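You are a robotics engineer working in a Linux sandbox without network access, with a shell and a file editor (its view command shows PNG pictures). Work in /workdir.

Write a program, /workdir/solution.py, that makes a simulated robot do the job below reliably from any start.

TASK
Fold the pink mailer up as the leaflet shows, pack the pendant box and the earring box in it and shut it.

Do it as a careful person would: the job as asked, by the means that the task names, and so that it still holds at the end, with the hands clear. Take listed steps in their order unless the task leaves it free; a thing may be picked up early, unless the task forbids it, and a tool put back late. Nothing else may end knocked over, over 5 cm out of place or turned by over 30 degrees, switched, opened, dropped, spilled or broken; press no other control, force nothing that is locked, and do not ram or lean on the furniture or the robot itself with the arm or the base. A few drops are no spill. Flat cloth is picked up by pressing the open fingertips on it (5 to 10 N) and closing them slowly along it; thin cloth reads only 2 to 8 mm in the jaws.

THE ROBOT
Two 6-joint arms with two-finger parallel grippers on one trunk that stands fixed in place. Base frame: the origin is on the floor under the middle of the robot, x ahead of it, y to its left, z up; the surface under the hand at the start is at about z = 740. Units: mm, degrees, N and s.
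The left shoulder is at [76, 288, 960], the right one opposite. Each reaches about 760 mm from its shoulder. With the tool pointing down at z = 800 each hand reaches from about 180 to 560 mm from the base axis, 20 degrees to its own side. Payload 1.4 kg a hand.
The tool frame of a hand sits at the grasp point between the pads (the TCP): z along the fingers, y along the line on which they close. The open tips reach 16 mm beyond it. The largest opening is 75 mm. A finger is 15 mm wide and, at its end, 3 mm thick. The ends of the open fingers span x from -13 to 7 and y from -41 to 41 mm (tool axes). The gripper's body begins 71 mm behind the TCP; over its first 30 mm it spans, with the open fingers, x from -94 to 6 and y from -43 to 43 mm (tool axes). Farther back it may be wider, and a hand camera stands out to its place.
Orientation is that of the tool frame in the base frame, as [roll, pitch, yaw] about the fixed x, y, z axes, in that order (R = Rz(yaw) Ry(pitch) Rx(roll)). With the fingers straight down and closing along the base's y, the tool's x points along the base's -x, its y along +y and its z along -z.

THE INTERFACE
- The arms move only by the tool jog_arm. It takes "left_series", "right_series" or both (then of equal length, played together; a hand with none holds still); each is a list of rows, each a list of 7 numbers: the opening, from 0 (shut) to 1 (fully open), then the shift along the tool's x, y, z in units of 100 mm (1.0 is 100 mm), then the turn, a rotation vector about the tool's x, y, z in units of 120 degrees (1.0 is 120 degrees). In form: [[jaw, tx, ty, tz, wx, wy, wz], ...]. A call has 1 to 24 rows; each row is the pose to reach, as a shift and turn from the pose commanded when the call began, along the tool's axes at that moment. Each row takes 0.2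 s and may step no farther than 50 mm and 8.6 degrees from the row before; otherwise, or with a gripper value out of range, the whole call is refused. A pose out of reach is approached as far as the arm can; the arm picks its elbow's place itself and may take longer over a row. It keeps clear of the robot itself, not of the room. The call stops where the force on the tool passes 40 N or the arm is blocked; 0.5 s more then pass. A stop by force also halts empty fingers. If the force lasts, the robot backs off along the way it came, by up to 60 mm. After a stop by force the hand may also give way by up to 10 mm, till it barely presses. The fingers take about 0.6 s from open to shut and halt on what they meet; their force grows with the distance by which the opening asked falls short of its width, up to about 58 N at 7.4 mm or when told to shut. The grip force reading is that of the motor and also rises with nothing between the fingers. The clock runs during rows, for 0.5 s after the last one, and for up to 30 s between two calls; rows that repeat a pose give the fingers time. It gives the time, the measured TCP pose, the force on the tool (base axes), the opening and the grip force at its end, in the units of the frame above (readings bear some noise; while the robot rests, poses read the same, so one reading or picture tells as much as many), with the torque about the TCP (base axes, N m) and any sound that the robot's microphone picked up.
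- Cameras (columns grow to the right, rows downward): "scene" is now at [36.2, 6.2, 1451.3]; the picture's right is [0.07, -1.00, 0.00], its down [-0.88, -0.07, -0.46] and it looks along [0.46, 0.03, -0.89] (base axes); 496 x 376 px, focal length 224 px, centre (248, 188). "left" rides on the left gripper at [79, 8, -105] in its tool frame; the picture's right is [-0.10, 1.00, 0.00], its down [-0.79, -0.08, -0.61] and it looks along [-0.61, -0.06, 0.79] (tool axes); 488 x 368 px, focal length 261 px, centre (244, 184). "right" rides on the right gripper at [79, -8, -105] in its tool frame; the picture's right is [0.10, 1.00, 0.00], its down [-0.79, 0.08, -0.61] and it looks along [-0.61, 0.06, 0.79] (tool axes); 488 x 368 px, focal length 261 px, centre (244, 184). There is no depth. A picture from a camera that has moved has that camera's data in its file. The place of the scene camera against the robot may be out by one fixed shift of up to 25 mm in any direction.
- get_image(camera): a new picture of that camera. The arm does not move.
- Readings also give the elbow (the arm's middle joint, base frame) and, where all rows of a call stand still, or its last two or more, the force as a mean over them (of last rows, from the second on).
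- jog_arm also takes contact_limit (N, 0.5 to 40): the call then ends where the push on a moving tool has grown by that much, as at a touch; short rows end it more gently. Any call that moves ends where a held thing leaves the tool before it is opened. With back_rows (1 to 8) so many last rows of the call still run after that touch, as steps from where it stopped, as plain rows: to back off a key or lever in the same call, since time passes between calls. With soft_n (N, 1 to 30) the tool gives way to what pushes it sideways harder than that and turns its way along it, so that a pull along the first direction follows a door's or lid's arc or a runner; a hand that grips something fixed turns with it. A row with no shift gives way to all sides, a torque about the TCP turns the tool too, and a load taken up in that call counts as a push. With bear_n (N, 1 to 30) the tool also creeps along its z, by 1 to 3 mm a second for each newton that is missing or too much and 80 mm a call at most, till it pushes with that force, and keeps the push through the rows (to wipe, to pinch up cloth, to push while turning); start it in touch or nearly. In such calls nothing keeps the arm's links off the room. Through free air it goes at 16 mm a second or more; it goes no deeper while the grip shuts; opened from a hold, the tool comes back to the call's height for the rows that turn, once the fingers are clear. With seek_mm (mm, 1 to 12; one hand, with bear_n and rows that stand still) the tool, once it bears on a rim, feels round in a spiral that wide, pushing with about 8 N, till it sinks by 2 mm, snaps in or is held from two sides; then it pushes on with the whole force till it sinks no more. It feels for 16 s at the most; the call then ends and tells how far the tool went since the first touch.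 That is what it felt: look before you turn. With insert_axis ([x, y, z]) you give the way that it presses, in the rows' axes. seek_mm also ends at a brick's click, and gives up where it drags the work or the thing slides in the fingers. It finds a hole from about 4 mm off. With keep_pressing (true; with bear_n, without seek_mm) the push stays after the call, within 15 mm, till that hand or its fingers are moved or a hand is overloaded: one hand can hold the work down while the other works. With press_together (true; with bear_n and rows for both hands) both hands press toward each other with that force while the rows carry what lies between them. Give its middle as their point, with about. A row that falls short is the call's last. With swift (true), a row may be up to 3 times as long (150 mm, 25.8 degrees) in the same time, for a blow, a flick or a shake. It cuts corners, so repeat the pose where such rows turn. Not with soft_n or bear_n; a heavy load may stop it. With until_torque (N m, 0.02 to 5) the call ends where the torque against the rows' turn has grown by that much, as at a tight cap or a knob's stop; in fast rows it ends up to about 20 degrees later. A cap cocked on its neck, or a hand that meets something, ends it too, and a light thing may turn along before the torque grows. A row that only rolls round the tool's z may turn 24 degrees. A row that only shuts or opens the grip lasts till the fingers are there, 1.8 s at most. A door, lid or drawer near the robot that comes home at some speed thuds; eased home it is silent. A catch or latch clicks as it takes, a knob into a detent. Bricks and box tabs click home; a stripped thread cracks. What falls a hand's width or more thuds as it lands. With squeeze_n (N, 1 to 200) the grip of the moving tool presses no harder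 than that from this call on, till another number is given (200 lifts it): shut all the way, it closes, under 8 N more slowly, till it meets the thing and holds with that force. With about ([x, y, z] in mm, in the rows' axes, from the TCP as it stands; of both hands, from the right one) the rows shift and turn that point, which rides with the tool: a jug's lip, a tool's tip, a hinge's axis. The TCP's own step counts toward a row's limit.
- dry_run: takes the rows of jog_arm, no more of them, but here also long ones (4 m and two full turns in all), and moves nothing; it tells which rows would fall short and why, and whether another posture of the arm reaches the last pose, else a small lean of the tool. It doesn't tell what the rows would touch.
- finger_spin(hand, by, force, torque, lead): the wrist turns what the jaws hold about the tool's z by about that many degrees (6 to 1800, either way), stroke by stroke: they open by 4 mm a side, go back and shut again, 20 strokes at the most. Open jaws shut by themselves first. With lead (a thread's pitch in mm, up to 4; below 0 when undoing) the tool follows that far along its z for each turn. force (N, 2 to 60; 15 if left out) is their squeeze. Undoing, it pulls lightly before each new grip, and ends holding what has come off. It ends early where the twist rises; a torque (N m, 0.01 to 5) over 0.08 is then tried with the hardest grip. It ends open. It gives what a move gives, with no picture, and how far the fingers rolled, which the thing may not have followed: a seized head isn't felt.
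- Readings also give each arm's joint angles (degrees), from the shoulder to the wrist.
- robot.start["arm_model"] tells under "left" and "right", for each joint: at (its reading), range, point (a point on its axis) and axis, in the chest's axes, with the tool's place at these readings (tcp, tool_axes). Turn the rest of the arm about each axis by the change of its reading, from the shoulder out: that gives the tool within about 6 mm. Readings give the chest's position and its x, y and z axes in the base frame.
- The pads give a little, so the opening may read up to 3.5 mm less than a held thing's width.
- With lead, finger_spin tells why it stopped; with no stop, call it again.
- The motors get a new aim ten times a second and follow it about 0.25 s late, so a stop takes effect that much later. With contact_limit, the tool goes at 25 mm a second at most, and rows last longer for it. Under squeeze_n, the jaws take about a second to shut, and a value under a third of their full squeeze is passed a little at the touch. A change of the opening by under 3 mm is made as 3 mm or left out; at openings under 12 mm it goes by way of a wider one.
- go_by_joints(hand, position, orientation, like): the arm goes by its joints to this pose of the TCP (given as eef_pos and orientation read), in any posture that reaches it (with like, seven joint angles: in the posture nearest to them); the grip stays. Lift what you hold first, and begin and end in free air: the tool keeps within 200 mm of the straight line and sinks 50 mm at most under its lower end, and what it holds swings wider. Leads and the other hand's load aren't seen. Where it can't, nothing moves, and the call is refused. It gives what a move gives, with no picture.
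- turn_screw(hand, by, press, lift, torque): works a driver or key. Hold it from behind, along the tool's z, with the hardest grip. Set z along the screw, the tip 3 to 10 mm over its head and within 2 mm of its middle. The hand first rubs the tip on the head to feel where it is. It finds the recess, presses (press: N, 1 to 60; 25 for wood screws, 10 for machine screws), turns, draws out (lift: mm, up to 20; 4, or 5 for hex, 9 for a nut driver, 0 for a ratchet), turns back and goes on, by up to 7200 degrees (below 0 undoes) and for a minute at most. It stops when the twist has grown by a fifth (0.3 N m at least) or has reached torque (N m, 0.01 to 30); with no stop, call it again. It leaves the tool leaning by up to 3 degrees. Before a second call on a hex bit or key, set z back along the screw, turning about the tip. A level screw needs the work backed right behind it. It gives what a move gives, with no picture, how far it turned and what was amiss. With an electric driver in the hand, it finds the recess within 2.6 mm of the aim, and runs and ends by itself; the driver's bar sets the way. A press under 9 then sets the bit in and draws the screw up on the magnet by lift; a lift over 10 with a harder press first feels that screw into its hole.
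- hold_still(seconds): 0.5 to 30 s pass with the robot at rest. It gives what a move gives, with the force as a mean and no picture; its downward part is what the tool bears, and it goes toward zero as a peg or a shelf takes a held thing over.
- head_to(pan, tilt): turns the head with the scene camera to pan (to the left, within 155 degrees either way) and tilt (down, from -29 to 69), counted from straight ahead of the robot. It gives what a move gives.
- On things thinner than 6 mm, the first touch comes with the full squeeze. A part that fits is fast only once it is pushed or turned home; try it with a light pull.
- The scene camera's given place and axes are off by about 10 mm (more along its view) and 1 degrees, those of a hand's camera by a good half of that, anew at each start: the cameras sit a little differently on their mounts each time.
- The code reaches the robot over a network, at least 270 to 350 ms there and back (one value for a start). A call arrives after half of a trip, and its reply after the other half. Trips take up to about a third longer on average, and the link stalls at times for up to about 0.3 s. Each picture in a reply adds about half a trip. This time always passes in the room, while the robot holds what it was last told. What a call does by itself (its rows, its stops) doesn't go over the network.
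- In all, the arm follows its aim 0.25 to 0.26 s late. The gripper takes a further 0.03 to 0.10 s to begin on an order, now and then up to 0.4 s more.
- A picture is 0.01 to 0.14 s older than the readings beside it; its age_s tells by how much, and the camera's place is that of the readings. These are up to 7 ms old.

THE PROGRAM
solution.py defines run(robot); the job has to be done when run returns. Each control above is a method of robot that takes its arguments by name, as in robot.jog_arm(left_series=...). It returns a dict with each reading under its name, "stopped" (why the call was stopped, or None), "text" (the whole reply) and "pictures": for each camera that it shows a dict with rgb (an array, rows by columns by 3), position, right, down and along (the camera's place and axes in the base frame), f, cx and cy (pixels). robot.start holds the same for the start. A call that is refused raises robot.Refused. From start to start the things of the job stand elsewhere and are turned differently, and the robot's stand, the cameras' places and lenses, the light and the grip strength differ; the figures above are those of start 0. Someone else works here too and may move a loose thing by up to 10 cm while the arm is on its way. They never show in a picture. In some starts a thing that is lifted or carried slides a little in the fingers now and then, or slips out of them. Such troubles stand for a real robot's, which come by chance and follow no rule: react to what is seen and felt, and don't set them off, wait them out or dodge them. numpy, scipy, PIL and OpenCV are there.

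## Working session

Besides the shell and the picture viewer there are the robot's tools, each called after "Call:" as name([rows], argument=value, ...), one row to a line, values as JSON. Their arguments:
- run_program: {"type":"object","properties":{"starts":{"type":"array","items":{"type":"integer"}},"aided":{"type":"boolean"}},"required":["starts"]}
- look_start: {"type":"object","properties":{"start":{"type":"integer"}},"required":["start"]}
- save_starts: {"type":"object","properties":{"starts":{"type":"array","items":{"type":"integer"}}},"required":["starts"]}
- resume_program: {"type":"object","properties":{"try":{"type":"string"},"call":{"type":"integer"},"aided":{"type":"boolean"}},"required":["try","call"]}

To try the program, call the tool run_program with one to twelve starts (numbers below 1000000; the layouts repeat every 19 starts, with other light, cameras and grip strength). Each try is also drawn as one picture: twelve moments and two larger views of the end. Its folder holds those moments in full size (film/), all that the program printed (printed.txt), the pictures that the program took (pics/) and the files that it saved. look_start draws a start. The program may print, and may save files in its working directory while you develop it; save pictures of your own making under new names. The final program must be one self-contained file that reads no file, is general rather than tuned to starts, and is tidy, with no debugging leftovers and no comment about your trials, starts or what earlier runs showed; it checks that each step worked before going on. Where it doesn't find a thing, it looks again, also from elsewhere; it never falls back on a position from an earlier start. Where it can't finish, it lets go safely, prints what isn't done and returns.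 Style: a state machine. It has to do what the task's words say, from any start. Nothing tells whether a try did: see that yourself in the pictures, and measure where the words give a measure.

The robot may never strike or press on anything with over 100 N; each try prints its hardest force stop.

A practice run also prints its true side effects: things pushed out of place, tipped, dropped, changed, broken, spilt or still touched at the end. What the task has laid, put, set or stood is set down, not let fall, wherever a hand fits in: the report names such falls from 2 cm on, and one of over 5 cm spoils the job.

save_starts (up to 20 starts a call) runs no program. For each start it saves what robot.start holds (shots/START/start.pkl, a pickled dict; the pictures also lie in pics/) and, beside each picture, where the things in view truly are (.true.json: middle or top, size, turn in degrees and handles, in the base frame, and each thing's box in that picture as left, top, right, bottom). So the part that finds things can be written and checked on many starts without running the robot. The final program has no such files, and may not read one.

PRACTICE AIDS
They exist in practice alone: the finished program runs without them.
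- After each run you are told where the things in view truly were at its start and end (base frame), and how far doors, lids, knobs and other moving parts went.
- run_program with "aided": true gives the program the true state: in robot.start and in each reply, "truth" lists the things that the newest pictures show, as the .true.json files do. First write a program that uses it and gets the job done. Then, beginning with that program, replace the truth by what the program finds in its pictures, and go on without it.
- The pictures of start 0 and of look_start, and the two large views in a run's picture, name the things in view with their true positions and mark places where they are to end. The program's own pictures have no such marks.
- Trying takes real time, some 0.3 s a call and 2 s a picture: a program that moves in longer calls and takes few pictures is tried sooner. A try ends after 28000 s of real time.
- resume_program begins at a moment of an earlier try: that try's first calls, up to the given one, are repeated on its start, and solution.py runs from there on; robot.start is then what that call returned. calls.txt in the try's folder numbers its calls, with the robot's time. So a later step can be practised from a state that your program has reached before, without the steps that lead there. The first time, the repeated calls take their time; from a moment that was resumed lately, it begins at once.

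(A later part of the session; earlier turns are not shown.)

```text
truly, at the end (base frame, mm): pink mailer left wall top middle [419.0, 194.0, 805.0], turned to 81.9 degrees (shut 90.0, open 0.0); pink mailer left outer wall middle [419.0, 197.0, 773.0], turned to 89.6 degrees (shut 90.0, open 0.0); pink mailer left inner wall middle [420.0, 190.0, 774.0], turned to 97.4 degrees (shut 90.0, open 0.0); pink mailer left lid wing middle [421.0, 184.0, 779.0], turned to 95.7 degrees (shut 90.0, open 0.0); order board middle [408.0, -183.0, 744.0], turned -135.0 degrees; pink mailer lid middle [422.0, 109.0, 802.0], turned to 91.3 degrees (shut 90.0, open 0.0); pink mailer front wall middle [368.0, 107.0, 773.0], turned to 89.4 degrees (shut 90.0, open 0.0); pink mailer tuck flap middle [371.0, 107.0, 772.0], turned to 88.3 degrees (shut 90.0, open 0.0); pink mailer back wall middle [475.0, 111.0, 773.0], turned to 91.0 degrees (shut 90.0, open 0.0); pink mailer right wall top middle [425.0, 24.0, 805.0], turned to 89.3 degrees (shut 90.0, open 0.0); pink mailer right inner wall middle [424.0, 28.0, 774.0], turned to 90.0 degrees (shut 90.0, open 0.0); pink mailer right outer wall middle [425.0, 20.0, 773.0], turned to 89.6 degrees (shut 90.0, open 0.0)
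truly, parts that move: pink mailer front wall turns from 90 (shut) to 0 (open) degrees: 0 at the start, 0 to 89.8 on the way, 89.4 at the end; pink mailer back wall turns from 90 (shut) to 0 (open) degrees: -0 at the start, -0.1 to 162.5 on the way, 91 at the end; pink mailer right outer wall turns from 90 (shut) to 0 (open) degrees: -0 at the start, -0.7 to 90.4 on the way, 89.6 at the end; pink mailer right front ear turns from 90 (shut) to 0 (open) degrees: -0 at the start, -0 to 161.9 on the way, 89.5 at the end; pink mailer right back ear turns from 90 (shut) to 0 (open) degrees: 0 at the start, -78.5 to 157.8 on the way, 89.5 at the end; pink mailer right wall top turns from 90 (shut) to 0 (open) degrees: 0 at the start, -0.6 to 98.8 on the way, 89.3 at the end; pink mailer left outer wall turns from 90 (shut) to 0 (open) degrees: -0 at the start, -0 to 90.4 on the way, 89.6 at the end; pink mailer left front ear turns from 90 (shut) to 0 (open) degrees: -0 at the start, -1.5 to 163.6 on the way, 89.5 at the end
The mailer is folded, packed and shut.

start 206: the program ran to its end; ended at 1652 s after 667 calls; force stops 1, the hardest at 40 N; side effects: none; picture: runs/137_start206/film.png
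truly, at the start (base frame, mm): pink mailer middle [289.0, 53.0, 741.0], turned -71.0 degrees; pendant box middle [388.0, -245.0, 757.0], turned 135.0 degrees; pink mailer inside top [293.0, 55.0, 743.0], turned -71.0 degrees; earring box middle [462.0, -171.0, 757.0], turned 135.0 degrees; pink mailer back wall middle [370.0, 81.0, 741.0], turned to -0.0 degrees (shut 90.0, open 0.0); pink mailer left back ear middle [333.0, 184.0, 741.0], turned to 0.0 degrees (shut 90.0, open 0.0); order board middle [423.0, -210.0, 744.0], turned 135.0 degrees; pink mailer left outer wall middle [250.0, 167.0, 741.0], turned to -0.0 degrees (shut 90.0, open 0.0); pink mailer right inner wall middle [351.0, -125.0, 741.0], turned to 0.0 degrees (shut 90.0, open 0.0); pink mailer left wall top middle [239.0, 200.0, 741.0], turned to 0.0 degrees (shut 90.0, open 0.0); pink mailer right wall top middle [340.0, -93.0, 741.0], turned to 0.0 degrees (shut 90.0, open 0.0); pink mailer front wall middle [209.0, 25.0, 741.0], turned to 0.0 degrees (shut 90.0, open 0.0); pink mailer left front ear middle [174.0, 128.0, 741.0], turned to -0.0 degrees (shut 90.0, open 0.0); pink mailer lid middle [450.0, 109.0, 741.0], turned to -0.0 degrees (shut 90.0, open 0.0); pink mailer left lid wing middle [417.0, 204.0, 741.0], turned to 0.0 degrees (shut 90.0, open 0.0); pink mailer left inner wall middle [227.0, 232.0, 741.0], turned to 0.0 degrees (shut 90.0, open 0.0)
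truly, at the end (base frame, mm): pink mailer left wall top middle [416.0, 205.0, 805.0], turned to 82.7 degrees (shut 90.0, open 0.0); pink mailer left front ear middle [386.0, 203.0, 772.0], turned to 89.5 degrees (shut 90.0, open 0.0); pink mailer left outer wall middle [416.0, 209.0, 773.0], turned to 89.6 degrees (shut 90.0, open 0.0); pink mailer left inner wall middle [416.0, 201.0, 774.0], turned to 96.6 degrees (shut 90.0, open 0.0); pink mailer left lid wing middle [418.0, 196.0, 779.0], turned to 93.6 degrees (shut 90.0, open 0.0); order board middle [423.0, -210.0, 744.0], turned 135.0 degrees; pink mailer lid middle [423.0, 120.0, 802.0], turned to 91.3 degrees (shut 90.0, open 0.0); pink mailer front wall middle [368.0, 116.0, 773.0], turned to 89.4 degrees (shut 90.0, open 0.0); pink mailer tuck flap middle [371.0, 116.0, 772.0], turned to 88.3 degrees (shut 90.0, open 0.0); pink mailer back wall middle [476.0, 124.0, 773.0], turned to 91.0 degrees (shut 90.0, open 0.0); pink mailer right wall top middle [429.0, 35.0, 805.0], turned to 88.9 degrees (shut 90.0, open 0.0); pink mailer right inner wall middle [429.0, 39.0, 774.0], turned to 90.5 degrees (shut 90.0, open 0.0); pink mailer right outer wall middle [429.0, 32.0, 773.0], turned to 89.6 degrees (shut 90.0, open 0.0)
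truly, parts that move: pink mailer back wall turns from 90 (shut) to 0 (open) degrees: -0 at the start, -0.1 to 162.5 on the way, 91 at the end; pink mailer left back ear turns from 90 (shut) to 0 (open) degrees: 0 at the start, -78.4 to 169.3 on the way, 89.5 at the end; pink mailer left outer wall turns from 90 (shut) to 0 (open) degrees: -0 at the start, -0 to 90.4 on the way, 89.6 at the end; pink mailer right inner wall turns from 90 (shut) to 0 (open) degrees: 0 at the start, 0 to 107.4 on the way, 90.5 at the end; pink mailer left wall top turns from 90 (shut) to 0 (open) degrees: 0 at the start, -0.1 to 99.3 on the way, 82.7 at the end; pink mailer right wall top turns from 90 (shut) to 0 (open) degrees: 0 at the start, -0.7 to 99 on the way, 88.9 at the end; pink mailer front wall turns from 90 (shut) to 0 (open) degrees: 0 at the start, 0 to 89.8 on the way, 89.4 at the end; pink mailer left front ear turns from 90 (shut) to 0 (open) degrees: -0 at the start, -1.5 to 166.8 on the way, 89.5 at the end
Could not crease the back wall: the left hand cannot reach its aim.
Could not roll the right wall: an arm stopped: stopped in row 1 (left hand): the force on the tool passed its limit at 40 N (the readings are from after the stop); the commanded pose is now the measured one.
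The mailer is folded, packed and shut.

start 207: the program ran to its end; ended at 1461 s after 596 calls; force stops 0; side effects: none; picture: runs/137_start207/film.png
truly, at the start (base frame, mm): pink mailer middle [356.0, 166.0, 741.0], turned -114.0 degrees; pendant box middle [406.0, -163.0, 757.0], turned -72.0 degrees; pink mailer inside top [360.0, 165.0, 743.0], turned -114.0 degrees; earring box middle [306.0, -195.0, 757.0], turned -72.0 degrees; pink mailer front wall middle [278.0, 201.0, 741.0], turned to 0.0 degrees (shut 90.0, open 0.0); pink mailer right front ear middle [234.0, 102.0, 741.0], turned to -0.0 degrees (shut 90.0, open 0.0); pink mailer right outer wall middle [306.0, 57.0, 741.0], turned to -0.0 degrees (shut 90.0, open 0.0); pink mailer right wall top middle [292.0, 25.0, 741.0], turned to 0.0 degrees (shut 90.0, open 0.0); pink mailer right back ear middle [388.0, 32.0, 741.0], turned to 0.0 degrees (shut 90.0, open 0.0); pink mailer back wall middle [434.0, 131.0, 741.0], turned to -0.0 degrees (shut 90.0, open 0.0); pink mailer right inner wall middle [278.0, -6.0, 741.0], turned to 0.0 degrees (shut 90.0, open 0.0); pink mailer left front ear middle [324.0, 300.0, 741.0], turned to -0.0 degrees (shut 90.0, open 0.0); pink mailer left outer wall middle [405.0, 275.0, 741.0], turned to -0.0 degrees (shut 90.0, open 0.0); pink mailer left back ear middle [477.0, 230.0, 741.0], turned to 0.0 degrees (shut 90.0, open 0.0); pink mailer left wall top middle [420.0, 307.0, 741.0], turned to 0.0 degrees (shut 90.0, open 0.0); pink mailer right lid wing middle [469.0, 5.0, 741.0], turned to 0.0 degrees (shut 90.0, open 0.0)
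truly, at the end (base frame, mm): pink mailer left wall top middle [413.0, 217.0, 805.0], turned to 83.5 degrees (shut 90.0, open 0.0); pink mailer left outer wall middle [413.0, 220.0, 773.0], turned to 89.6 degrees (shut 90.0, open 0.0); pink mailer left inner wall middle [413.0, 213.0, 774.0], turned to 95.8 degrees (shut 90.0, open 0.0); pink mailer left lid wing middle [414.0, 206.0, 779.0], turned to 95.5 degrees (shut 90.0, open 0.0); order board middle [358.0, -178.0, 744.0], turned -72.0 degrees; pink mailer lid middle [417.0, 131.0, 802.0], turned to 91.3 degrees (shut 90.0, open 0.0); pink mailer front wall middle [363.0, 129.0, 773.0], turned to 89.4 degrees (shut 90.0, open 0.0); pink mailer tuck flap middle [366.0, 129.0, 772.0], turned to 88.3 degrees (shut 90.0, open 0.0); pink mailer back wall middle [470.0, 134.0, 773.0], turned to 91.0 degrees (shut 90.0, open 0.0); pink mailer right wall top middle [421.0, 46.0, 805.0], turned to 85.1 degrees (shut 90.0, open 0.0); pink mailer right inner wall middle [421.0, 50.0, 774.0], turned to 94.2 degrees (shut 90.0, open 0.0); pink mailer right outer wall middle [421.0, 43.0, 773.0], turned to 89.6 degrees (shut 90.0, open 0.0)
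truly, parts that move: pink mailer front wall turns from 90 (shut) to 0 (open) degrees: 0 at the start, 0 to 89.7 on the way, 89.4 at the end; pink mailer right front ear turns from 90 (shut) to 0 (open) degrees: -0 at the start, -0 to 164 on the way, 89.5 at the end; pink mailer right outer wall turns from 90 (shut) to 0 (open) degrees: -0 at the start, -0.8 to 90.4 on the way, 89.6 at the end; pink mailer right wall top turns from 90 (shut) to 0 (open) degrees: 0 at the start, -0.6 to 98.8 on the way, 85.1 at the end; pink mailer right back ear turns from 90 (shut) to 0 (open) degrees: 0 at the start, -78.3 to 158.2 on the way, 89.5 at the end; pink mailer back wall turns from 90 (shut) to 0 (open) degrees: -0 at the start, -0.1 to 162.5 on the way, 91 at the end; pink mailer right inner wall turns from 90 (shut) to 0 (open) degrees: 0 at the start, 0 to 111.5 on the way, 94.2 at the end; pink mailer left front ear turns from 90 (shut) to 0 (open) degrees: -0 at the start, -1.5 to 169 on the way, 89.5 at the end
The mailer is folded, packed and shut.

start 208: the program ran to its end; ended at 1459 s after 592 calls; force stops 0; side effects: none; picture: runs/137_start208/film.png
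truly, at the start (base frame, mm): pink mailer middle [346.0, 238.0, 741.0], turned -70.0 degrees; pendant box middle [419.0, -124.0, 757.0], turned -19.0 degrees; pink mailer inside top [350.0, 239.0, 743.0], turned -70.0 degrees; earring box middle [385.0, -223.0, 757.0], turned -19.0 degrees; pink mailer back wall middle [427.0, 267.0, 741.0], turned to -0.0 degrees (shut 90.0, open 0.0); order board middle [403.0, -171.0, 744.0], turned -19.0 degrees; pink mailer front wall middle [266.0, 209.0, 741.0], turned to 0.0 degrees (shut 90.0, open 0.0); pink mailer left outer wall middle [306.0, 351.0, 741.0], turned to -0.0 degrees (shut 90.0, open 0.0); pink mailer left back ear middle [389.0, 368.0, 741.0], turned to 0.0 degrees (shut 90.0, open 0.0); pink mailer right outer wall middle [387.0, 125.0, 741.0], turned to -0.0 degrees (shut 90.0, open 0.0); pink mailer right back ear middle [462.0, 164.0, 741.0], turned to 0.0 degrees (shut 90.0, open 0.0); pink mailer left front ear middle [230.0, 312.0, 741.0], turned to -0.0 degrees (shut 90.0, open 0.0); pink mailer left wall top middle [294.0, 384.0, 741.0], turned to 0.0 degrees (shut 90.0, open 0.0); pink mailer lid middle [506.0, 295.0, 741.0], turned to -0.0 degrees (shut 90.0, open 0.0); pink mailer right front ear middle [304.0, 107.0, 741.0], turned to -0.0 degrees (shut 90.0, open 0.0); pink mailer right wall top middle [398.0, 92.0, 741.0], turned to 0.0 degrees (shut 90.0, open 0.0)
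truly, at the end (base frame, mm): pink mailer left wall top middle [426.0, 194.0, 805.0], turned to 83.5 degrees (shut 90.0, open 0.0); pink mailer left outer wall middle [426.0, 198.0, 773.0], turned to 89.6 degrees (shut 90.0, open 0.0); pink mailer left inner wall middle [426.0, 190.0, 774.0], turned to 95.8 degrees (shut 90.0, open 0.0); pink mailer left lid wing middle [427.0, 184.0, 779.0], turned to 95.4 degrees (shut 90.0, open 0.0); order board middle [403.0, -171.0, 744.0], turned -19.0 degrees; pink mailer lid middle [427.0, 109.0, 802.0], turned to 91.3 degrees (shut 90.0, open 0.0); pink mailer front wall middle [373.0, 108.0, 773.0], turned to 89.3 degrees (shut 90.0, open 0.0); pink mailer tuck flap middle [376.0, 108.0, 772.0], turned to 88.3 degrees (shut 90.0, open 0.0); pink mailer back wall middle [480.0, 110.0, 773.0], turned to 91.0 degrees (shut 90.0, open 0.0); pink mailer right wall top middle [428.0, 24.0, 805.0], turned to 84.5 degrees (shut 90.0, open 0.0); pink mailer right inner wall middle [428.0, 28.0, 774.0], turned to 94.9 degrees (shut 90.0, open 0.0); pink mailer right outer wall middle [428.0, 20.0, 773.0], turned to 89.6 degrees (shut 90.0, open 0.0)
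truly, parts that move: pink mailer back wall turns from 90 (shut) to 0 (open) degrees: -0 at the start, -0.1 to 162.4 on the way, 91 at the end; pink mailer front wall turns from 90 (shut) to 0 (open) degrees: 0 at the start, 0 to 89.8 on the way, 89.3 at the end; pink mailer left outer wall turns from 90 (shut) to 0 (open) degrees: -0 at the start, -0 to 90.4 on the way, 89.6 at the end; pink mailer left back ear turns from 90 (shut) to 0 (open) degrees: 0 at the start, -78.2 to 169.1 on the way, 89.5 at the end; pink mailer right outer wall turns from 90 (shut) to 0 (open) degrees: -0 at the start, -0.6 to 90.4 on the way, 89.6 at the end; pink mailer right back ear turns from 90 (shut) to 0 (open) degrees: 0 at the start, -78.2 to 158.6 on the way, 89.5 at the end; pink mailer left front ear turns from 90 (shut) to 0 (open) degrees: -0 at the start, -1.5 to 169.2 on the way, 89.5 at the end; pink mailer left wall top turns from 90 (shut) to 0 (open) degrees: 0 at the start, -0.1 to 99.3 on the way, 83.5 at the end
The mailer is folded, packed and shut.

start 209: the program ran to its end; ended at 1471 s after 600 calls; force stops 0; side effects: none; picture: runs/137_start209/film.png
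truly, at the start (base frame, mm): pink mailer middle [287.0, 135.0, 741.0], turned -109.0 degrees; pendant box middle [367.0, -197.0, 757.0], turned 11.0 degrees; pink mailer inside top [291.0, 134.0, 743.0], turned -109.0 degrees; earring box middle [387.0, -300.0, 757.0], turned 11.0 degrees; pink mailer back wall middle [368.0, 107.0, 741.0], turned to -0.0 degrees (shut 90.0, open 0.0); pink mailer front wall middle [207.0, 162.0, 741.0], turned to 0.0 degrees (shut 90.0, open 0.0); pink mailer right back ear middle [332.0, 5.0, 741.0], turned to 0.0 degrees (shut 90.0, open 0.0); pink mailer right outer wall middle [248.0, 21.0, 741.0], turned to -0.0 degrees (shut 90.0, open 0.0); pink mailer left back ear middle [402.0, 210.0, 741.0], turned to 0.0 degrees (shut 90.0, open 0.0); pink mailer left outer wall middle [326.0, 248.0, 741.0], turned to -0.0 degrees (shut 90.0, open 0.0); pink mailer lid middle [448.0, 80.0, 741.0], turned to -0.0 degrees (shut 90.0, open 0.0); pink mailer right wall top middle [237.0, -12.0, 741.0], turned to 0.0 degrees (shut 90.0, open 0.0); pink mailer right front ear middle [172.0, 59.0, 741.0], turned to -0.0 degrees (shut 90.0, open 0.0); pink mailer left front ear middle [243.0, 265.0, 741.0], turned to -0.0 degrees (shut 90.0, open 0.0); pink mailer left wall top middle [338.0, 281.0, 741.0], turned to 0.0 degrees (shut 90.0, open 0.0); pink mailer right lid wing middle [415.0, -15.0, 741.0], turned to 0.0 degrees (shut 90.0, open 0.0)
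truly, at the end (base frame, mm): order board middle [377.0, -246.0, 744.0], turned 11.0 degrees; pink mailer left wall top middle [428.0, 197.0, 805.0], turned to 82.1 degrees (shut 90.0, open 0.0); pink mailer left outer wall middle [428.0, 200.0, 773.0], turned to 89.6 degrees (shut 90.0, open 0.0); pink mailer left inner wall middle [428.0, 193.0, 774.0], turned to 97.2 degrees (shut 90.0, open 0.0); pink mailer left lid wing middle [429.0, 186.0, 779.0], turned to 95.9 degrees (shut 90.0, open 0.0); pink mailer lid middle [428.0, 111.0, 802.0], turned to 91.3 degrees (shut 90.0, open 0.0); pink mailer front wall middle [374.0, 111.0, 773.0], turned to 89.4 degrees (shut 90.0, open 0.0); pink mailer tuck flap middle [377.0, 111.0, 772.0], turned to 88.3 degrees (shut 90.0, open 0.0); pink mailer back wall middle [481.0, 111.0, 773.0], turned to 91.0 degrees (shut 90.0, open 0.0); pink mailer right wall top middle [428.0, 26.0, 805.0], turned to 86.4 degrees (shut 90.0, open 0.0); pink mailer right inner wall middle [428.0, 30.0, 774.0], turned to 93.0 degrees (shut 90.0, open 0.0); pink mailer right outer wall middle [428.0, 23.0, 773.0], turned to 89.6 degrees (shut 90.0, open 0.0)
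truly, parts that move: pink mailer back wall turns from 90 (shut) to 0 (open) degrees: -0 at the start, -0.1 to 162.6 on the way, 91 at the end; pink mailer front wall turns from 90 (shut) to 0 (open) degrees: 0 at the start, 0 to 89.8 on the way, 89.4 at the end; pink mailer right back ear turns from 90 (shut) to 0 (open) degrees: 0 at the start, -78.7 to 157.9 on the way, 89.5 at the end; pink mailer right outer wall turns from 90 (shut) to 0 (open) degrees: -0 at the start, -1 to 90.4 on the way, 89.6 at the end; pink mailer left back ear turns from 90 (shut) to 0 (open) degrees: 0 at the start, -78.7 to 170.2 on the way, 89.5 at the end; pink mailer left outer wall turns from 90 (shut) to 0 (open) degrees: -0 at the start, -0 to 90.4 on the way, 89.6 at the end; pink mailer lid turns from 90 (shut) to 0 (open) degrees: -0 at the start, -13.9 to 91.5 on the way, 91.3 at the end; pink mailer right wall top turns from 90 (shut) to 0 (open) degrees: 0 at the start, -0.7 to 98.7 on the way, 86.4 at the end
The mailer is folded, packed and shut.
```

```bash
cd /workdir && ls runs/137_start202 runs/137_start202/pics | head -70 && head -c 5000 runs/137_start202/calls.txt; grep -n "fell short" -B 30 -A 6 src/e_motion.py | sed -n 1,120p
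```

```text
runs/137_start202:
calls.txt
film
film.png
pics
printed.txt
solution.py

runs/137_start202/pics:
000_left.json
000_left.png
000_right.json
000_right.png
000_scene.json
000_scene.png
005_scene.json
005_scene.png
006_scene.json
006_scene.png
009_left.json
009_left.png
013_left.json
013_left.png
016_left.json
016_left.png
020_left.json
020_left.png
024_left.json
024_left.png
028_left.json
028_left.png
032_left.json
032_left.png
035_left.json
035_left.png
039_left.json
039_left.png
043_left.json
043_left.png
048_scene.json
048_scene.png
049_scene.json
049_scene.png
052_left.json
052_left.png
055_left.json
055_left.png
057_left.json
057_left.png
062_scene.json
062_scene.png
063_scene.json
063_scene.png
066_left.json
066_left.png
070_left.json
070_left.png
072_left.json
072_left.png
077_scene.json
077_scene.png
078_scene.json
078_scene.png
081_left.json
081_left.png
085_left.json
085_left.png
087_left.json
087_left.png
092_scene.json
1 2.4 s jog_arm
2 3.9 s jog_arm
3 5.3 s head_to
4 5.6 s get_image
5 15.7 s get_image
6 17.3 s jog_arm
7 20.0 s jog_arm
8 20.4 s get_image
9 26.8 s jog_arm
10 28.8 s jog_arm
11 29.1 s get_image
12 33.5 s jog_arm
13 33.9 s get_image
14 40.3 s jog_arm
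15 44.9 s jog_arm
16 45.2 s get_image
17 51.4 s jog_arm
18 55.8 s jog_arm
19 56.2 s get_image
20 62.4 s jog_arm
21 66.2 s jog_arm
22 66.5 s get_image
23 72.7 s jog_arm
24 74.7 s jog_arm
25 75.0 s get_image
26 78.6 s jog_arm
27 78.9 s get_image
28 85.1 s jog_arm
29 88.2 s jog_arm
30 88.5 s get_image
31 94.7 s jog_arm
32 98.4 s jog_arm
33 98.7 s get_image
34 103.5 s jog_arm
35 106.5 s jog_arm
36 107.8 s head_to
37 108.1 s get_image
38 118.8 s get_image
39 120.0 s jog_arm
40 122.8 s jog_arm
41 123.1 s get_image
42 129.4 s jog_arm
43 129.7 s get_image
44 134.6 s jog_arm
45 134.9 s get_image
46 140.1 s jog_arm
47 143.2 s jog_arm
48 144.6 s head_to
49 144.9 s get_image
50 155.2 s get_image
51 156.4 s jog_arm
52 159.0 s jog_arm
53 159.3 s get_image
54 165.8 s jog_arm
55 167.8 s jog_arm
56 168.2 s get_image
57 172.6 s jog_arm
58 172.9 s get_image
59 178.2 s jog_arm
60 181.2 s jog_arm
61 182.5 s head_to
62 182.8 s get_image
63 192.5 s get_image
64 193.7 s jog_arm
65 196.2 s jog_arm
66 196.6 s get_image
67 203.0 s jog_arm
68 205.1 s jog_arm
69 205.4 s get_image
70 209.7 s jog_arm
71 210.1 s get_image
72 215.4 s jog_arm
73 218.3 s jog_arm
74 219.7 s head_to
75 220.0 s get_image
76 230.3 s get_image
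77 231.5 s jog_arm
78 234.0 s jog_arm
79 234.4 s get_image
80 240.9 s jog_arm
81 242.9 s jog_arm
82 243.3 s get_image
83 247.7 s jog_arm
84 248.0 s get_image
85 253.3 s jog_arm
86 256.3 s jog_arm
48-    # -- commands
49-
50-    def jog(self, series, **options):
51-        """Plays (joint command, opening) rows of equal number for one hand or both."""
52-        rows, arguments = self.divided(series), {}
53-        before = {hand: (arm.command, arm.q) for hand, arm in self.arms.items()}
54-        for hand in rows:
55-            arm, (commands, jaws) = self.arms[hand], zip(*rows[hand][:MOST_ROWS])
56-            start, chain = Chain(hand, arm.command), Chain(hand, commands)
57-            shifts, turns = (chain.tcp - start.tcp) @ start.axes / 100, rotvec(start.axes.T @ chain.axes) / 120
58-            arguments[hand + "_series"] = np.c_[np.clip(np.array(jaws) / OPEN, 0, 1), shifts, turns].tolist()
59-            arm.adrift |= arm.asked < arm.opening - 1 < max(jaws)
60-            arm.command, arm.jaw, arm.asked = commands[-1], jaws[-1], jaws[-1]
61-        reply, done = self.robot.jog_arm(**arguments, **options), MOST_ROWS
62-        for arm in self.arms.values():
63-            arm.read(reply)
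64-        self.clicks += "".join(re.findall(r"heard: .*", reply["text"])).count("click")
65-        slip = re.search(r"row (\d+).*left the tool", reply["stopped"] or "")
66-        short = re.search(r"(\w+) hand out of reach.*?row (\d+).*?short by (?!0\.0 mm and \d\.)([\d.]+)",
67-                          reply["text"])
68-        if slip:
69-            done = int(slip[1])
70-            for hand in rows:
71-                self.arms[hand].command = self.arms[hand].q
72-                rows[hand] += rows[hand][-1:]
73-            self.press_again(rows, before)
74-        elif short:
75-            for hand in rows:
76-                commands = [before[hand][0]] + [q for q, _ in rows[hand][:int(short[2])]]
77-                self.arms[hand].fall_short(*commands[-2:], float(short[3]) * (hand == short[1]))
78:            raise (Crowded if "other arm" in reply["text"] else Trouble)(f"the {short[1]} hand fell short of its aim")
79-        elif reply["stopped"]:
80-            for hand in rows:
81-                self.arms[hand].halt()
82-            self.press_again(rows, before)
83-            raise Trouble(f"an arm stopped: {reply['stopped']}")
84-        if len(rows[hand]) > done:
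```

View /workdir/runs/137_start202/film.png

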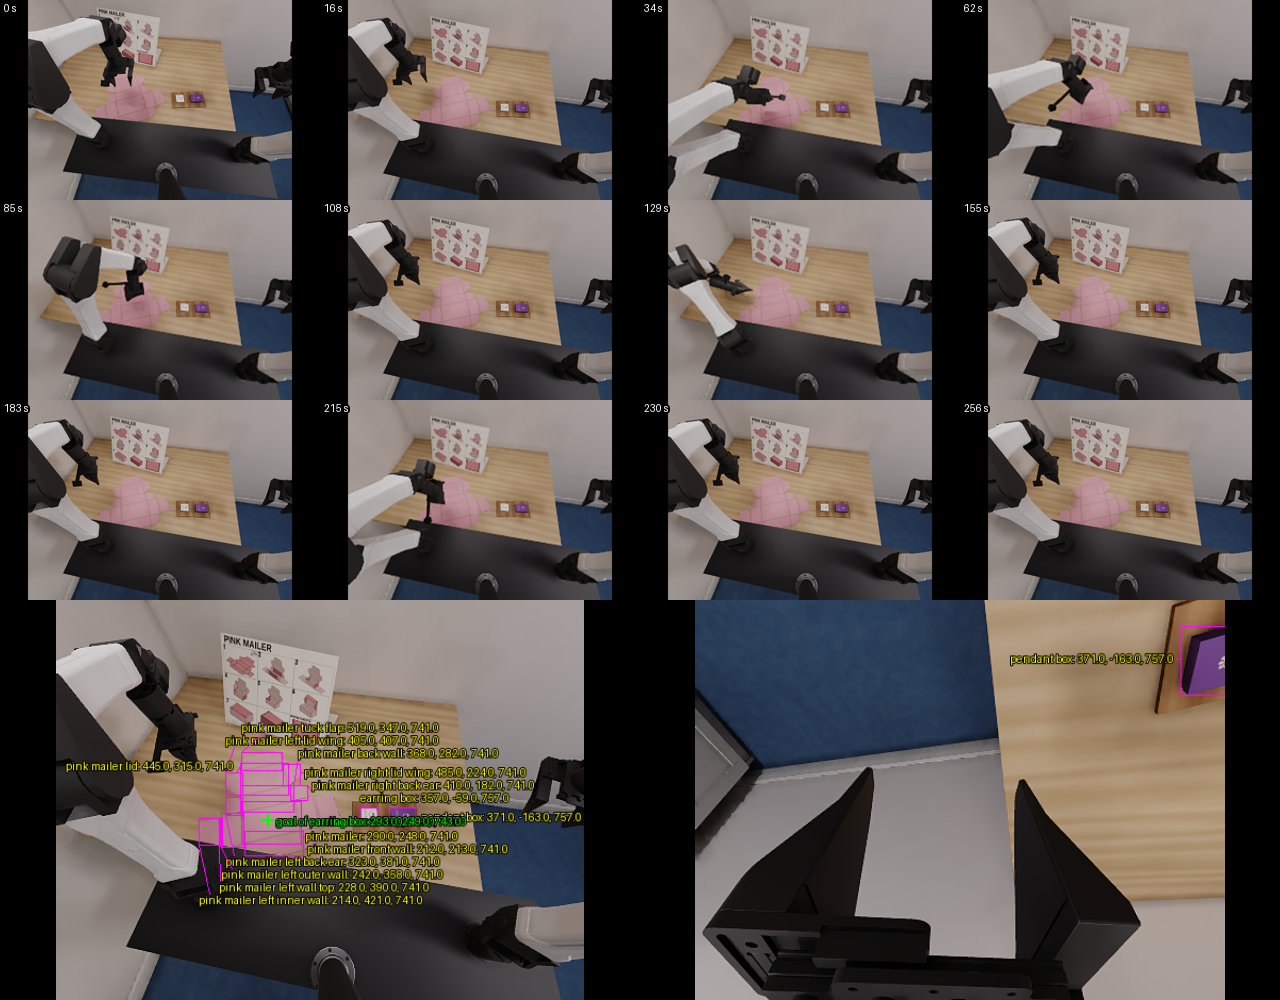

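```bash
cd /workdir && cat src/e_motion.py
```

```text
# ---------------------------------------------------------------- moving the arms

ROBOT_BODY = np.r_[balls(sheet(vec(100, -430, 880), 62 * EX, 860 * EY, 25), 14),
                   balls(sheet(vec(150, -430, 780), 70 * EZ, 860 * EY, 25), 23)]
MOST_ROWS = 24
FULL_SQUEEZE = 200
MOST_LEAD = 100.0    # a command farther ahead of the hand counts as blocked
PARK = np.array([-22.0, 8, 100, 66, 90, -8])


@dataclass
class Aim:
    """A pose for a hand, in the mailer's frame."""
    place: np.ndarray          # where the working point is to be
    axes: np.ndarray
    jaw: float = 0.0           # opening in mm
    force: tuple = (0, 0, 0)   # what the working point is to push with
    point: tuple = (0, 0, 0)   # the working point, from midway between the tips, in the tool's axes
    folds: dict = field(default_factory=dict)  # the creases that stand otherwise by then

    def moved(self, shift, **changes):
        return replace(self, place=np.add(self.place, shift), **changes)

    def pushing(self, force):
        return replace(self, force=force)

    def slack(self):
        return replace(self, force=(0, 0, 0))

    def drawn_back(self, distance, **changes):
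        return self.moved(-distance * self.axes[:, 2], **changes)

    def tip(self, mailer):
        return mailer.world(self.place - self.axes @ self.point), mailer.axes @ self.axes


class Motion:
    """Moves the soft arms: each command leads its target by the friction and the load to be expected."""

    def __init__(self, robot):
        self.robot = robot
        self.arms = {hand: Arm(hand, robot.start) for hand in SIDE}
        self.mailer = None
        self.things = {}  # balls that outline the other things on the table
        self.clicks = 0   # how many clicks the microphone has picked up
        self.chance = np.random.default_rng(0)

    # -- commands

    def jog(self, series, **options):
        """Plays (joint command, opening) rows of equal number for one hand or both."""
        rows, arguments = self.divided(series), {}
        before = {hand: (arm.command, arm.q) for hand, arm in self.arms.items()}
        for hand in rows:
            arm, (commands, jaws) = self.arms[hand], zip(*rows[hand][:MOST_ROWS])
            start, chain = Chain(hand, arm.command), Chain(hand, commands)
            shifts, turns = (chain.tcp - start.tcp) @ start.axes / 100, rotvec(start.axes.T @ chain.axes) / 120
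            arguments[hand + "_series"] = np.c_[np.clip(np.array(jaws) / OPEN, 0, 1), shifts, turns].tolist()
            arm.adrift |= arm.asked < arm.opening - 1 < max(jaws)
            arm.command, arm.jaw, arm.asked = commands[-1], jaws[-1], jaws[-1]
        reply, done = self.robot.jog_arm(**arguments, **options), MOST_ROWS
        for arm in self.arms.values():
            arm.read(reply)
        self.clicks += "".join(re.findall(r"heard: .*", reply["text"])).count("click")
        slip = re.search(r"row (\d+).*left the tool", reply["stopped"] or "")
        short = re.search(r"(\w+) hand out of reach.*?row (\d+).*?short by (?!0\.0 mm and \d\.)([\d.]+)",
                          reply["text"])
        if slip:
            done = int(slip[1])
            for hand in rows:
                self.arms[hand].command = self.arms[hand].q
                rows[hand] += rows[hand][-1:]
            self.press_again(rows, before)
        elif short:
            for hand in rows:
                commands = [before[hand][0]] + [q for q, _ in rows[hand][:int(short[2])]]
                self.arms[hand].fall_short(*commands[-2:], float(short[3]) * (hand == short[1]))
            raise (Crowded if "other arm" in reply["text"] else Trouble)(f"the {short[1]} hand fell short of its aim")
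        elif reply["stopped"]:
            for hand in rows:
                self.arms[hand].halt()
            self.press_again(rows, before)
            raise Trouble(f"an arm stopped: {reply['stopped']}")
        if len(rows[hand]) > done:
            self.jog({hand: rest[done:] for hand, rest in rows.items()}, **options)

    def divided(self, series):
        """The rows, with more between them wherever a step would be too long."""
        rows, last = {hand: [] for hand in series}, {hand: self.arms[hand].command for hand in series}
        for step in zip(*series.values()):
            ends = [Chain(hand, [last[hand], q]) for hand, (q, _) in zip(series, step)]
            parts = 1 + int(max(max(norm(c.tcp[1] - c.tcp[0]) / 45, norm(rotvec(c.axes[0].T @ c.axes[1])) / 8)
                                for c in ends))
            for hand, (q, jaw) in zip(series, step):
                rows[hand] += [(between, jaw) for between in np.linspace(last[hand], q, parts + 1)[1:]]
                last[hand] = q
        return rows

    def press_again(self, moved, before):
        """A stop also sets the resting arm's command to where that arm stood, which takes its push away."""
        for hand in set(SIDE) - set(moved):
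            arm = self.arms[hand]
            command, arm.command = before[hand]
            if arm.push.any():
                self.jog({hand: [(command, arm.jaw)] * 2})

    def lead(self, hand, targets, jaws, pushes):
        arm, rows = self.arms[hand], []
        if (joint_margin(np.array(targets)) < np.minimum(1, joint_margin(arm.target) - .5)).any():
            raise Trouble(f"the {hand} hand cannot reach its aim")
        for q, jaw, push in zip(targets, jaws, pushes):
            arm.drift = np.clip(arm.drift + (q - arm.target) / .1, -1, 1)
            arm.target, arm.push = q, push
            rows.append((q + PLAY * arm.drift + arm.trim + push * (1 / STIFFNESS + FLEX), jaw))
        return rows

    def torques(self, hand, q, aim):
        """Torques for the aim's push, or for as much of it as keeps the command near and off the robot's body."""
        chain = Chain(hand, q)
        push = chain.torques(chain.tcp + chain.axes @ (TIP + aim.point), self.mailer.axes @ aim.force)
        pushes = np.linspace(0, 1, 21)[:, None] * push
        commands = q + pushes * (1 / STIFFNESS + FLEX)
        room = self.arms[hand].clearance(commands, aim.jaw, ROBOT_BODY).min(0)
        able = (room >= min(room[0], 0)) & (norm(Chain(hand, commands).tcp - chain.tcp) < MOST_LEAD)
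        return pushes[able][-1]

    def move(self, step=12, least=1, **aims):
        """Takes one hand or both through their aims in straight lines, `step` mm a row."""
        series = {hand: [] for hand in aims}
        for ends in zip(*aims.values()):
            legs = [(self.arms[hand].tip(self.arms[hand].target), aim.tip(self.mailer))
                    for hand, aim in zip(aims, ends)]
            count = max(least, *(int(max(norm(b[0] - a[0]), 3 * norm(rotvec(a[1].T @ b[1]))) / step) + 1
                                 for a, b in legs))
            share = np.linspace(0, 1, count + 1)[1:, None]
            for hand, aim, (a, b) in zip(aims, ends, legs):
                arm = self.arms[hand]
                targets = arm.posture(a[0] + share * (b[0] - a[0]), a[1] @ turn(share * rotvec(a[1].T @ b[1])))
                push = self.torques(hand, targets[-1], aim)
                series[hand] += self.lead(hand, targets, arm.jaw + share[:, 0] * (aim.jaw - arm.jaw),
                                          arm.push + share * (push - arm.push))
                arm.jaw = aim.jaw
        self.jog(series)

    def grip(self, hand, jaw, squeeze=FULL_SQUEEZE):
        self.arms[hand].squeeze = squeeze
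        self.jog({hand: [(self.arms[hand].command, jaw)]}, squeeze_n=squeeze)
        return self.arms[hand].opening

    def settle(self, hand, within=1.2):
        """In free air, trims away what friction has left between the target and the readings."""
        arm = self.arms[hand]
        for _ in range(4):
            if norm(arm.tip()[0] - arm.tip(arm.target)[0]) < within:
                return
            miss, changed = arm.target - arm.q, arm.resume()
            off = np.abs(miss) > .08
            arm.drift = np.where(off, np.clip(arm.drift + 1.2 * np.sign(miss), -1, 1), arm.drift)
            arm.trim = np.clip(arm.trim + .7 * miss * off * (not changed), -1.2, 1.2)
            self.jog({hand: self.lead(hand, [arm.target], [arm.jaw], [arm.push])})

    def where(self, hand, point=(0, 0, 0)):
        """Where a working point of the hand has got to, in the mailer's frame."""
        tip, axes = self.arms[hand].tip(self.arms[hand].strained())
        return self.mailer.local(tip + axes @ point)

    def now(self, hand):
        """The aim at which the hand stays as it is, without pushing."""
        tip, axes = self.arms[hand].tip(self.arms[hand].target)
        return Aim(self.mailer.local(tip), self.mailer.axes.T @ axes, self.arms[hand].jaw)

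    def drive(self, hand, aims, most=4.0, within=3.0):
        """Goes through aims against a load, pushing up to `most` N harder wherever the hand lags."""
        arm, extra = self.arms[hand], 0.0
        for aim in aims:
            way = np.array(aim.force) / max(norm(aim.force), 1e-6)
            for _ in range(3):
                self.move(step=7, least=2, **{hand: [replace(aim, force=aim.force + extra * way)]})
                lag, spent = (aim.place - self.where(hand, aim.point)) @ way, extra >= most
                chain = Chain(hand, arm.q)
                levers = chain.torques(chain.tcp + chain.axes @ TIP, self.mailer.axes @ way)
                give = levers ** 2 @ np.radians(1000 / STIFFNESS + 1000 * FLEX)
                extra = np.clip(extra + .8 * lag / (give + .5), -norm(aim.force) / 2, most)
                if lag < within or spent:
                    break

    def insist(self, most, within, step, **aims):
        """Goes to one aim a hand, and aims up to `most` mm beyond while the hands lag."""
        shift = np.zeros(3)
        for _ in range(3):
            self.move(step=step, least=3, **{hand: [aim.moved(shift)] for hand, aim in aims.items()})
            lag = np.mean([aim.place - self.where(hand, aim.point) for hand, aim in aims.items()], 0)
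            if norm(lag) < within:
                break
            shift = (shift + .8 * lag) * min(1, most / norm(shift + .8 * lag))

    # -- free moves

    def posture(self, hand, aim):
        return self.arms[hand].posture(*aim.tip(self.mailer))

    def obstacles(self, hand):
        other = self.arms[OTHER[hand]]
        around = [ROBOT_BODY, other.outline(other.q, other.jaw) + [0, 0, 0, 15], *self.things.values()]
        return np.concatenate(around + ([self.mailer.outline()] if self.mailer else []))

    def room(self, hand, postures, jaw, obstacles):
        arm = self.arms[hand]
        room = [*arm.clearance(postures, jaw, obstacles), *arm.headroom(postures, jaw)]
        if arm.load:
            room.append((norm(obstacles[:, :3] - arm.tip(postures)[0][:, None]) - obstacles[:, 3]).min(1) - arm.load)
        return np.min(room, axis=0)

    def apart(self, hand, postures, jaw):
        """For each posture, how far the arm keeps from the other one."""
        other = self.arms[OTHER[hand]]
        return self.arms[hand].clearance(postures, jaw, other.outline(other.q, other.jaw)).min(0)

    def route(self, hand, goal, jaw, berth):
        """Postures between which the arm can go straight by its joints, with a berth for the other arm; or None."""
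        arm, obstacles, ends = self.arms[hand], self.obstacles(hand), np.array([self.arms[hand].target, goal])
        margin = min(14, joint_margin(ends).min() - .1)

        def rooms(postures):
            return np.array([self.room(hand, postures, jaw, obstacles), self.apart(hand, postures, jaw) - berth])

        at_ends, tips = rooms(ends), arm.tip(ends)[0]

        def spare(postures):
            needed = np.minimum(18, (at_ends[..., None] - 2 + .15 * norm(arm.tip(postures)[0] - tips[:, None])).min(1))
            return np.minimum((rooms(postures) - needed).min(0), joint_margin(postures) - margin)

        def free(a, b):
            postures = np.linspace(a, b, int(np.abs(b - a).max() / 2) + 4)
            return all((spare(postures[k::4]) >= 0).all() for k in (2, 0, 1, 3))

        def ways_out(q):
            tip, axes = arm.tip(q)
            shifts = [-b * axes[:, 2] + u * EZ for b, u in ((70, 0), (0, 60), (50, 70), (0, 140), (130, 40))]
            return [[q]] + [[q, p] for p in arm.posture(tip + np.array(shifts), axes) if free(q, p)]

        def grown(tree):
            way = tree[self.chance.integers(len(tree))]
            tip, axes = arm.tip(way[-1])
            postures = arm.posture(tip + self.chance.normal(size=(12, 3)) * 45 + 20 * EZ,
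                                   turn(self.chance.normal(size=(12, 3)) * 10) @ axes)
            best = postures[spare(postures).argmax()]
            return [way + [best]] if free(way[-1], best) else []

        outs, ins, tried = ways_out(ends[0]), ways_out(goal), set()
        for _ in range(150):
            for (i, out), (k, into) in itertools.product(enumerate(outs), enumerate(ins)):
                newest = i == len(outs) - 1 and k < 4 or k == len(ins) - 1 and i < 4
                if (i, k) not in tried and (max(i, k) < 6 or newest):
                    tried.add((i, k))
                    if free(out[-1], into[-1]):
                        return out[1:] + into[::-1]
            homeward = [next((way for way in tree[:-4:-1] + tree[:6] if free(way[-1], PARK)), None)
                        for tree in (outs, ins)]
            if all(homeward):
                return homeward[0][1:] + [PARK] + homeward[1][::-1]
            outs, ins = (tree + ([] if way else grown(tree)) for tree, way in zip((outs, ins), homeward))
        return None

    def swing(self, hand, goal, jaw):
        """Takes an arm through free air to a posture."""
        arm = self.arms[hand]
        if joint_margin(goal) < 1:
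            raise Trouble(f"the {hand} hand cannot reach its aim")
        widest, targets, last = max(jaw, arm.jaw), [], arm.target
        route = self.route(hand, goal, widest, 45) or self.route(hand, goal, widest, 15)
        if not route:
            raise Crowded(f"the {hand} hand finds no free way")
        for q in route:
            share = np.linspace(0, 1, int(np.abs(q - last).max() / 5) + 3)[1:, None]
            targets += list(last + (q - last) * (share + share ** 2 * (3 - 2 * share)) / 2)
            last = q
        arm.trim = np.zeros(6)
        rows = self.lead(hand, targets, np.linspace(arm.jaw, jaw, len(targets)), np.zeros((len(targets), 6)))
        self.jog({hand: rows}, squeeze_n=arm.squeeze if arm.load else FULL_SQUEEZE)
        arm.resume()

    def travel(self, hand, aim):
        self.swing(hand, self.posture(hand, aim), aim.jaw)

    def park(self, hand):
        if norm(PARK - self.arms[hand].target) > 8:
            self.swing(hand, PARK, self.arms[hand].jaw)
```

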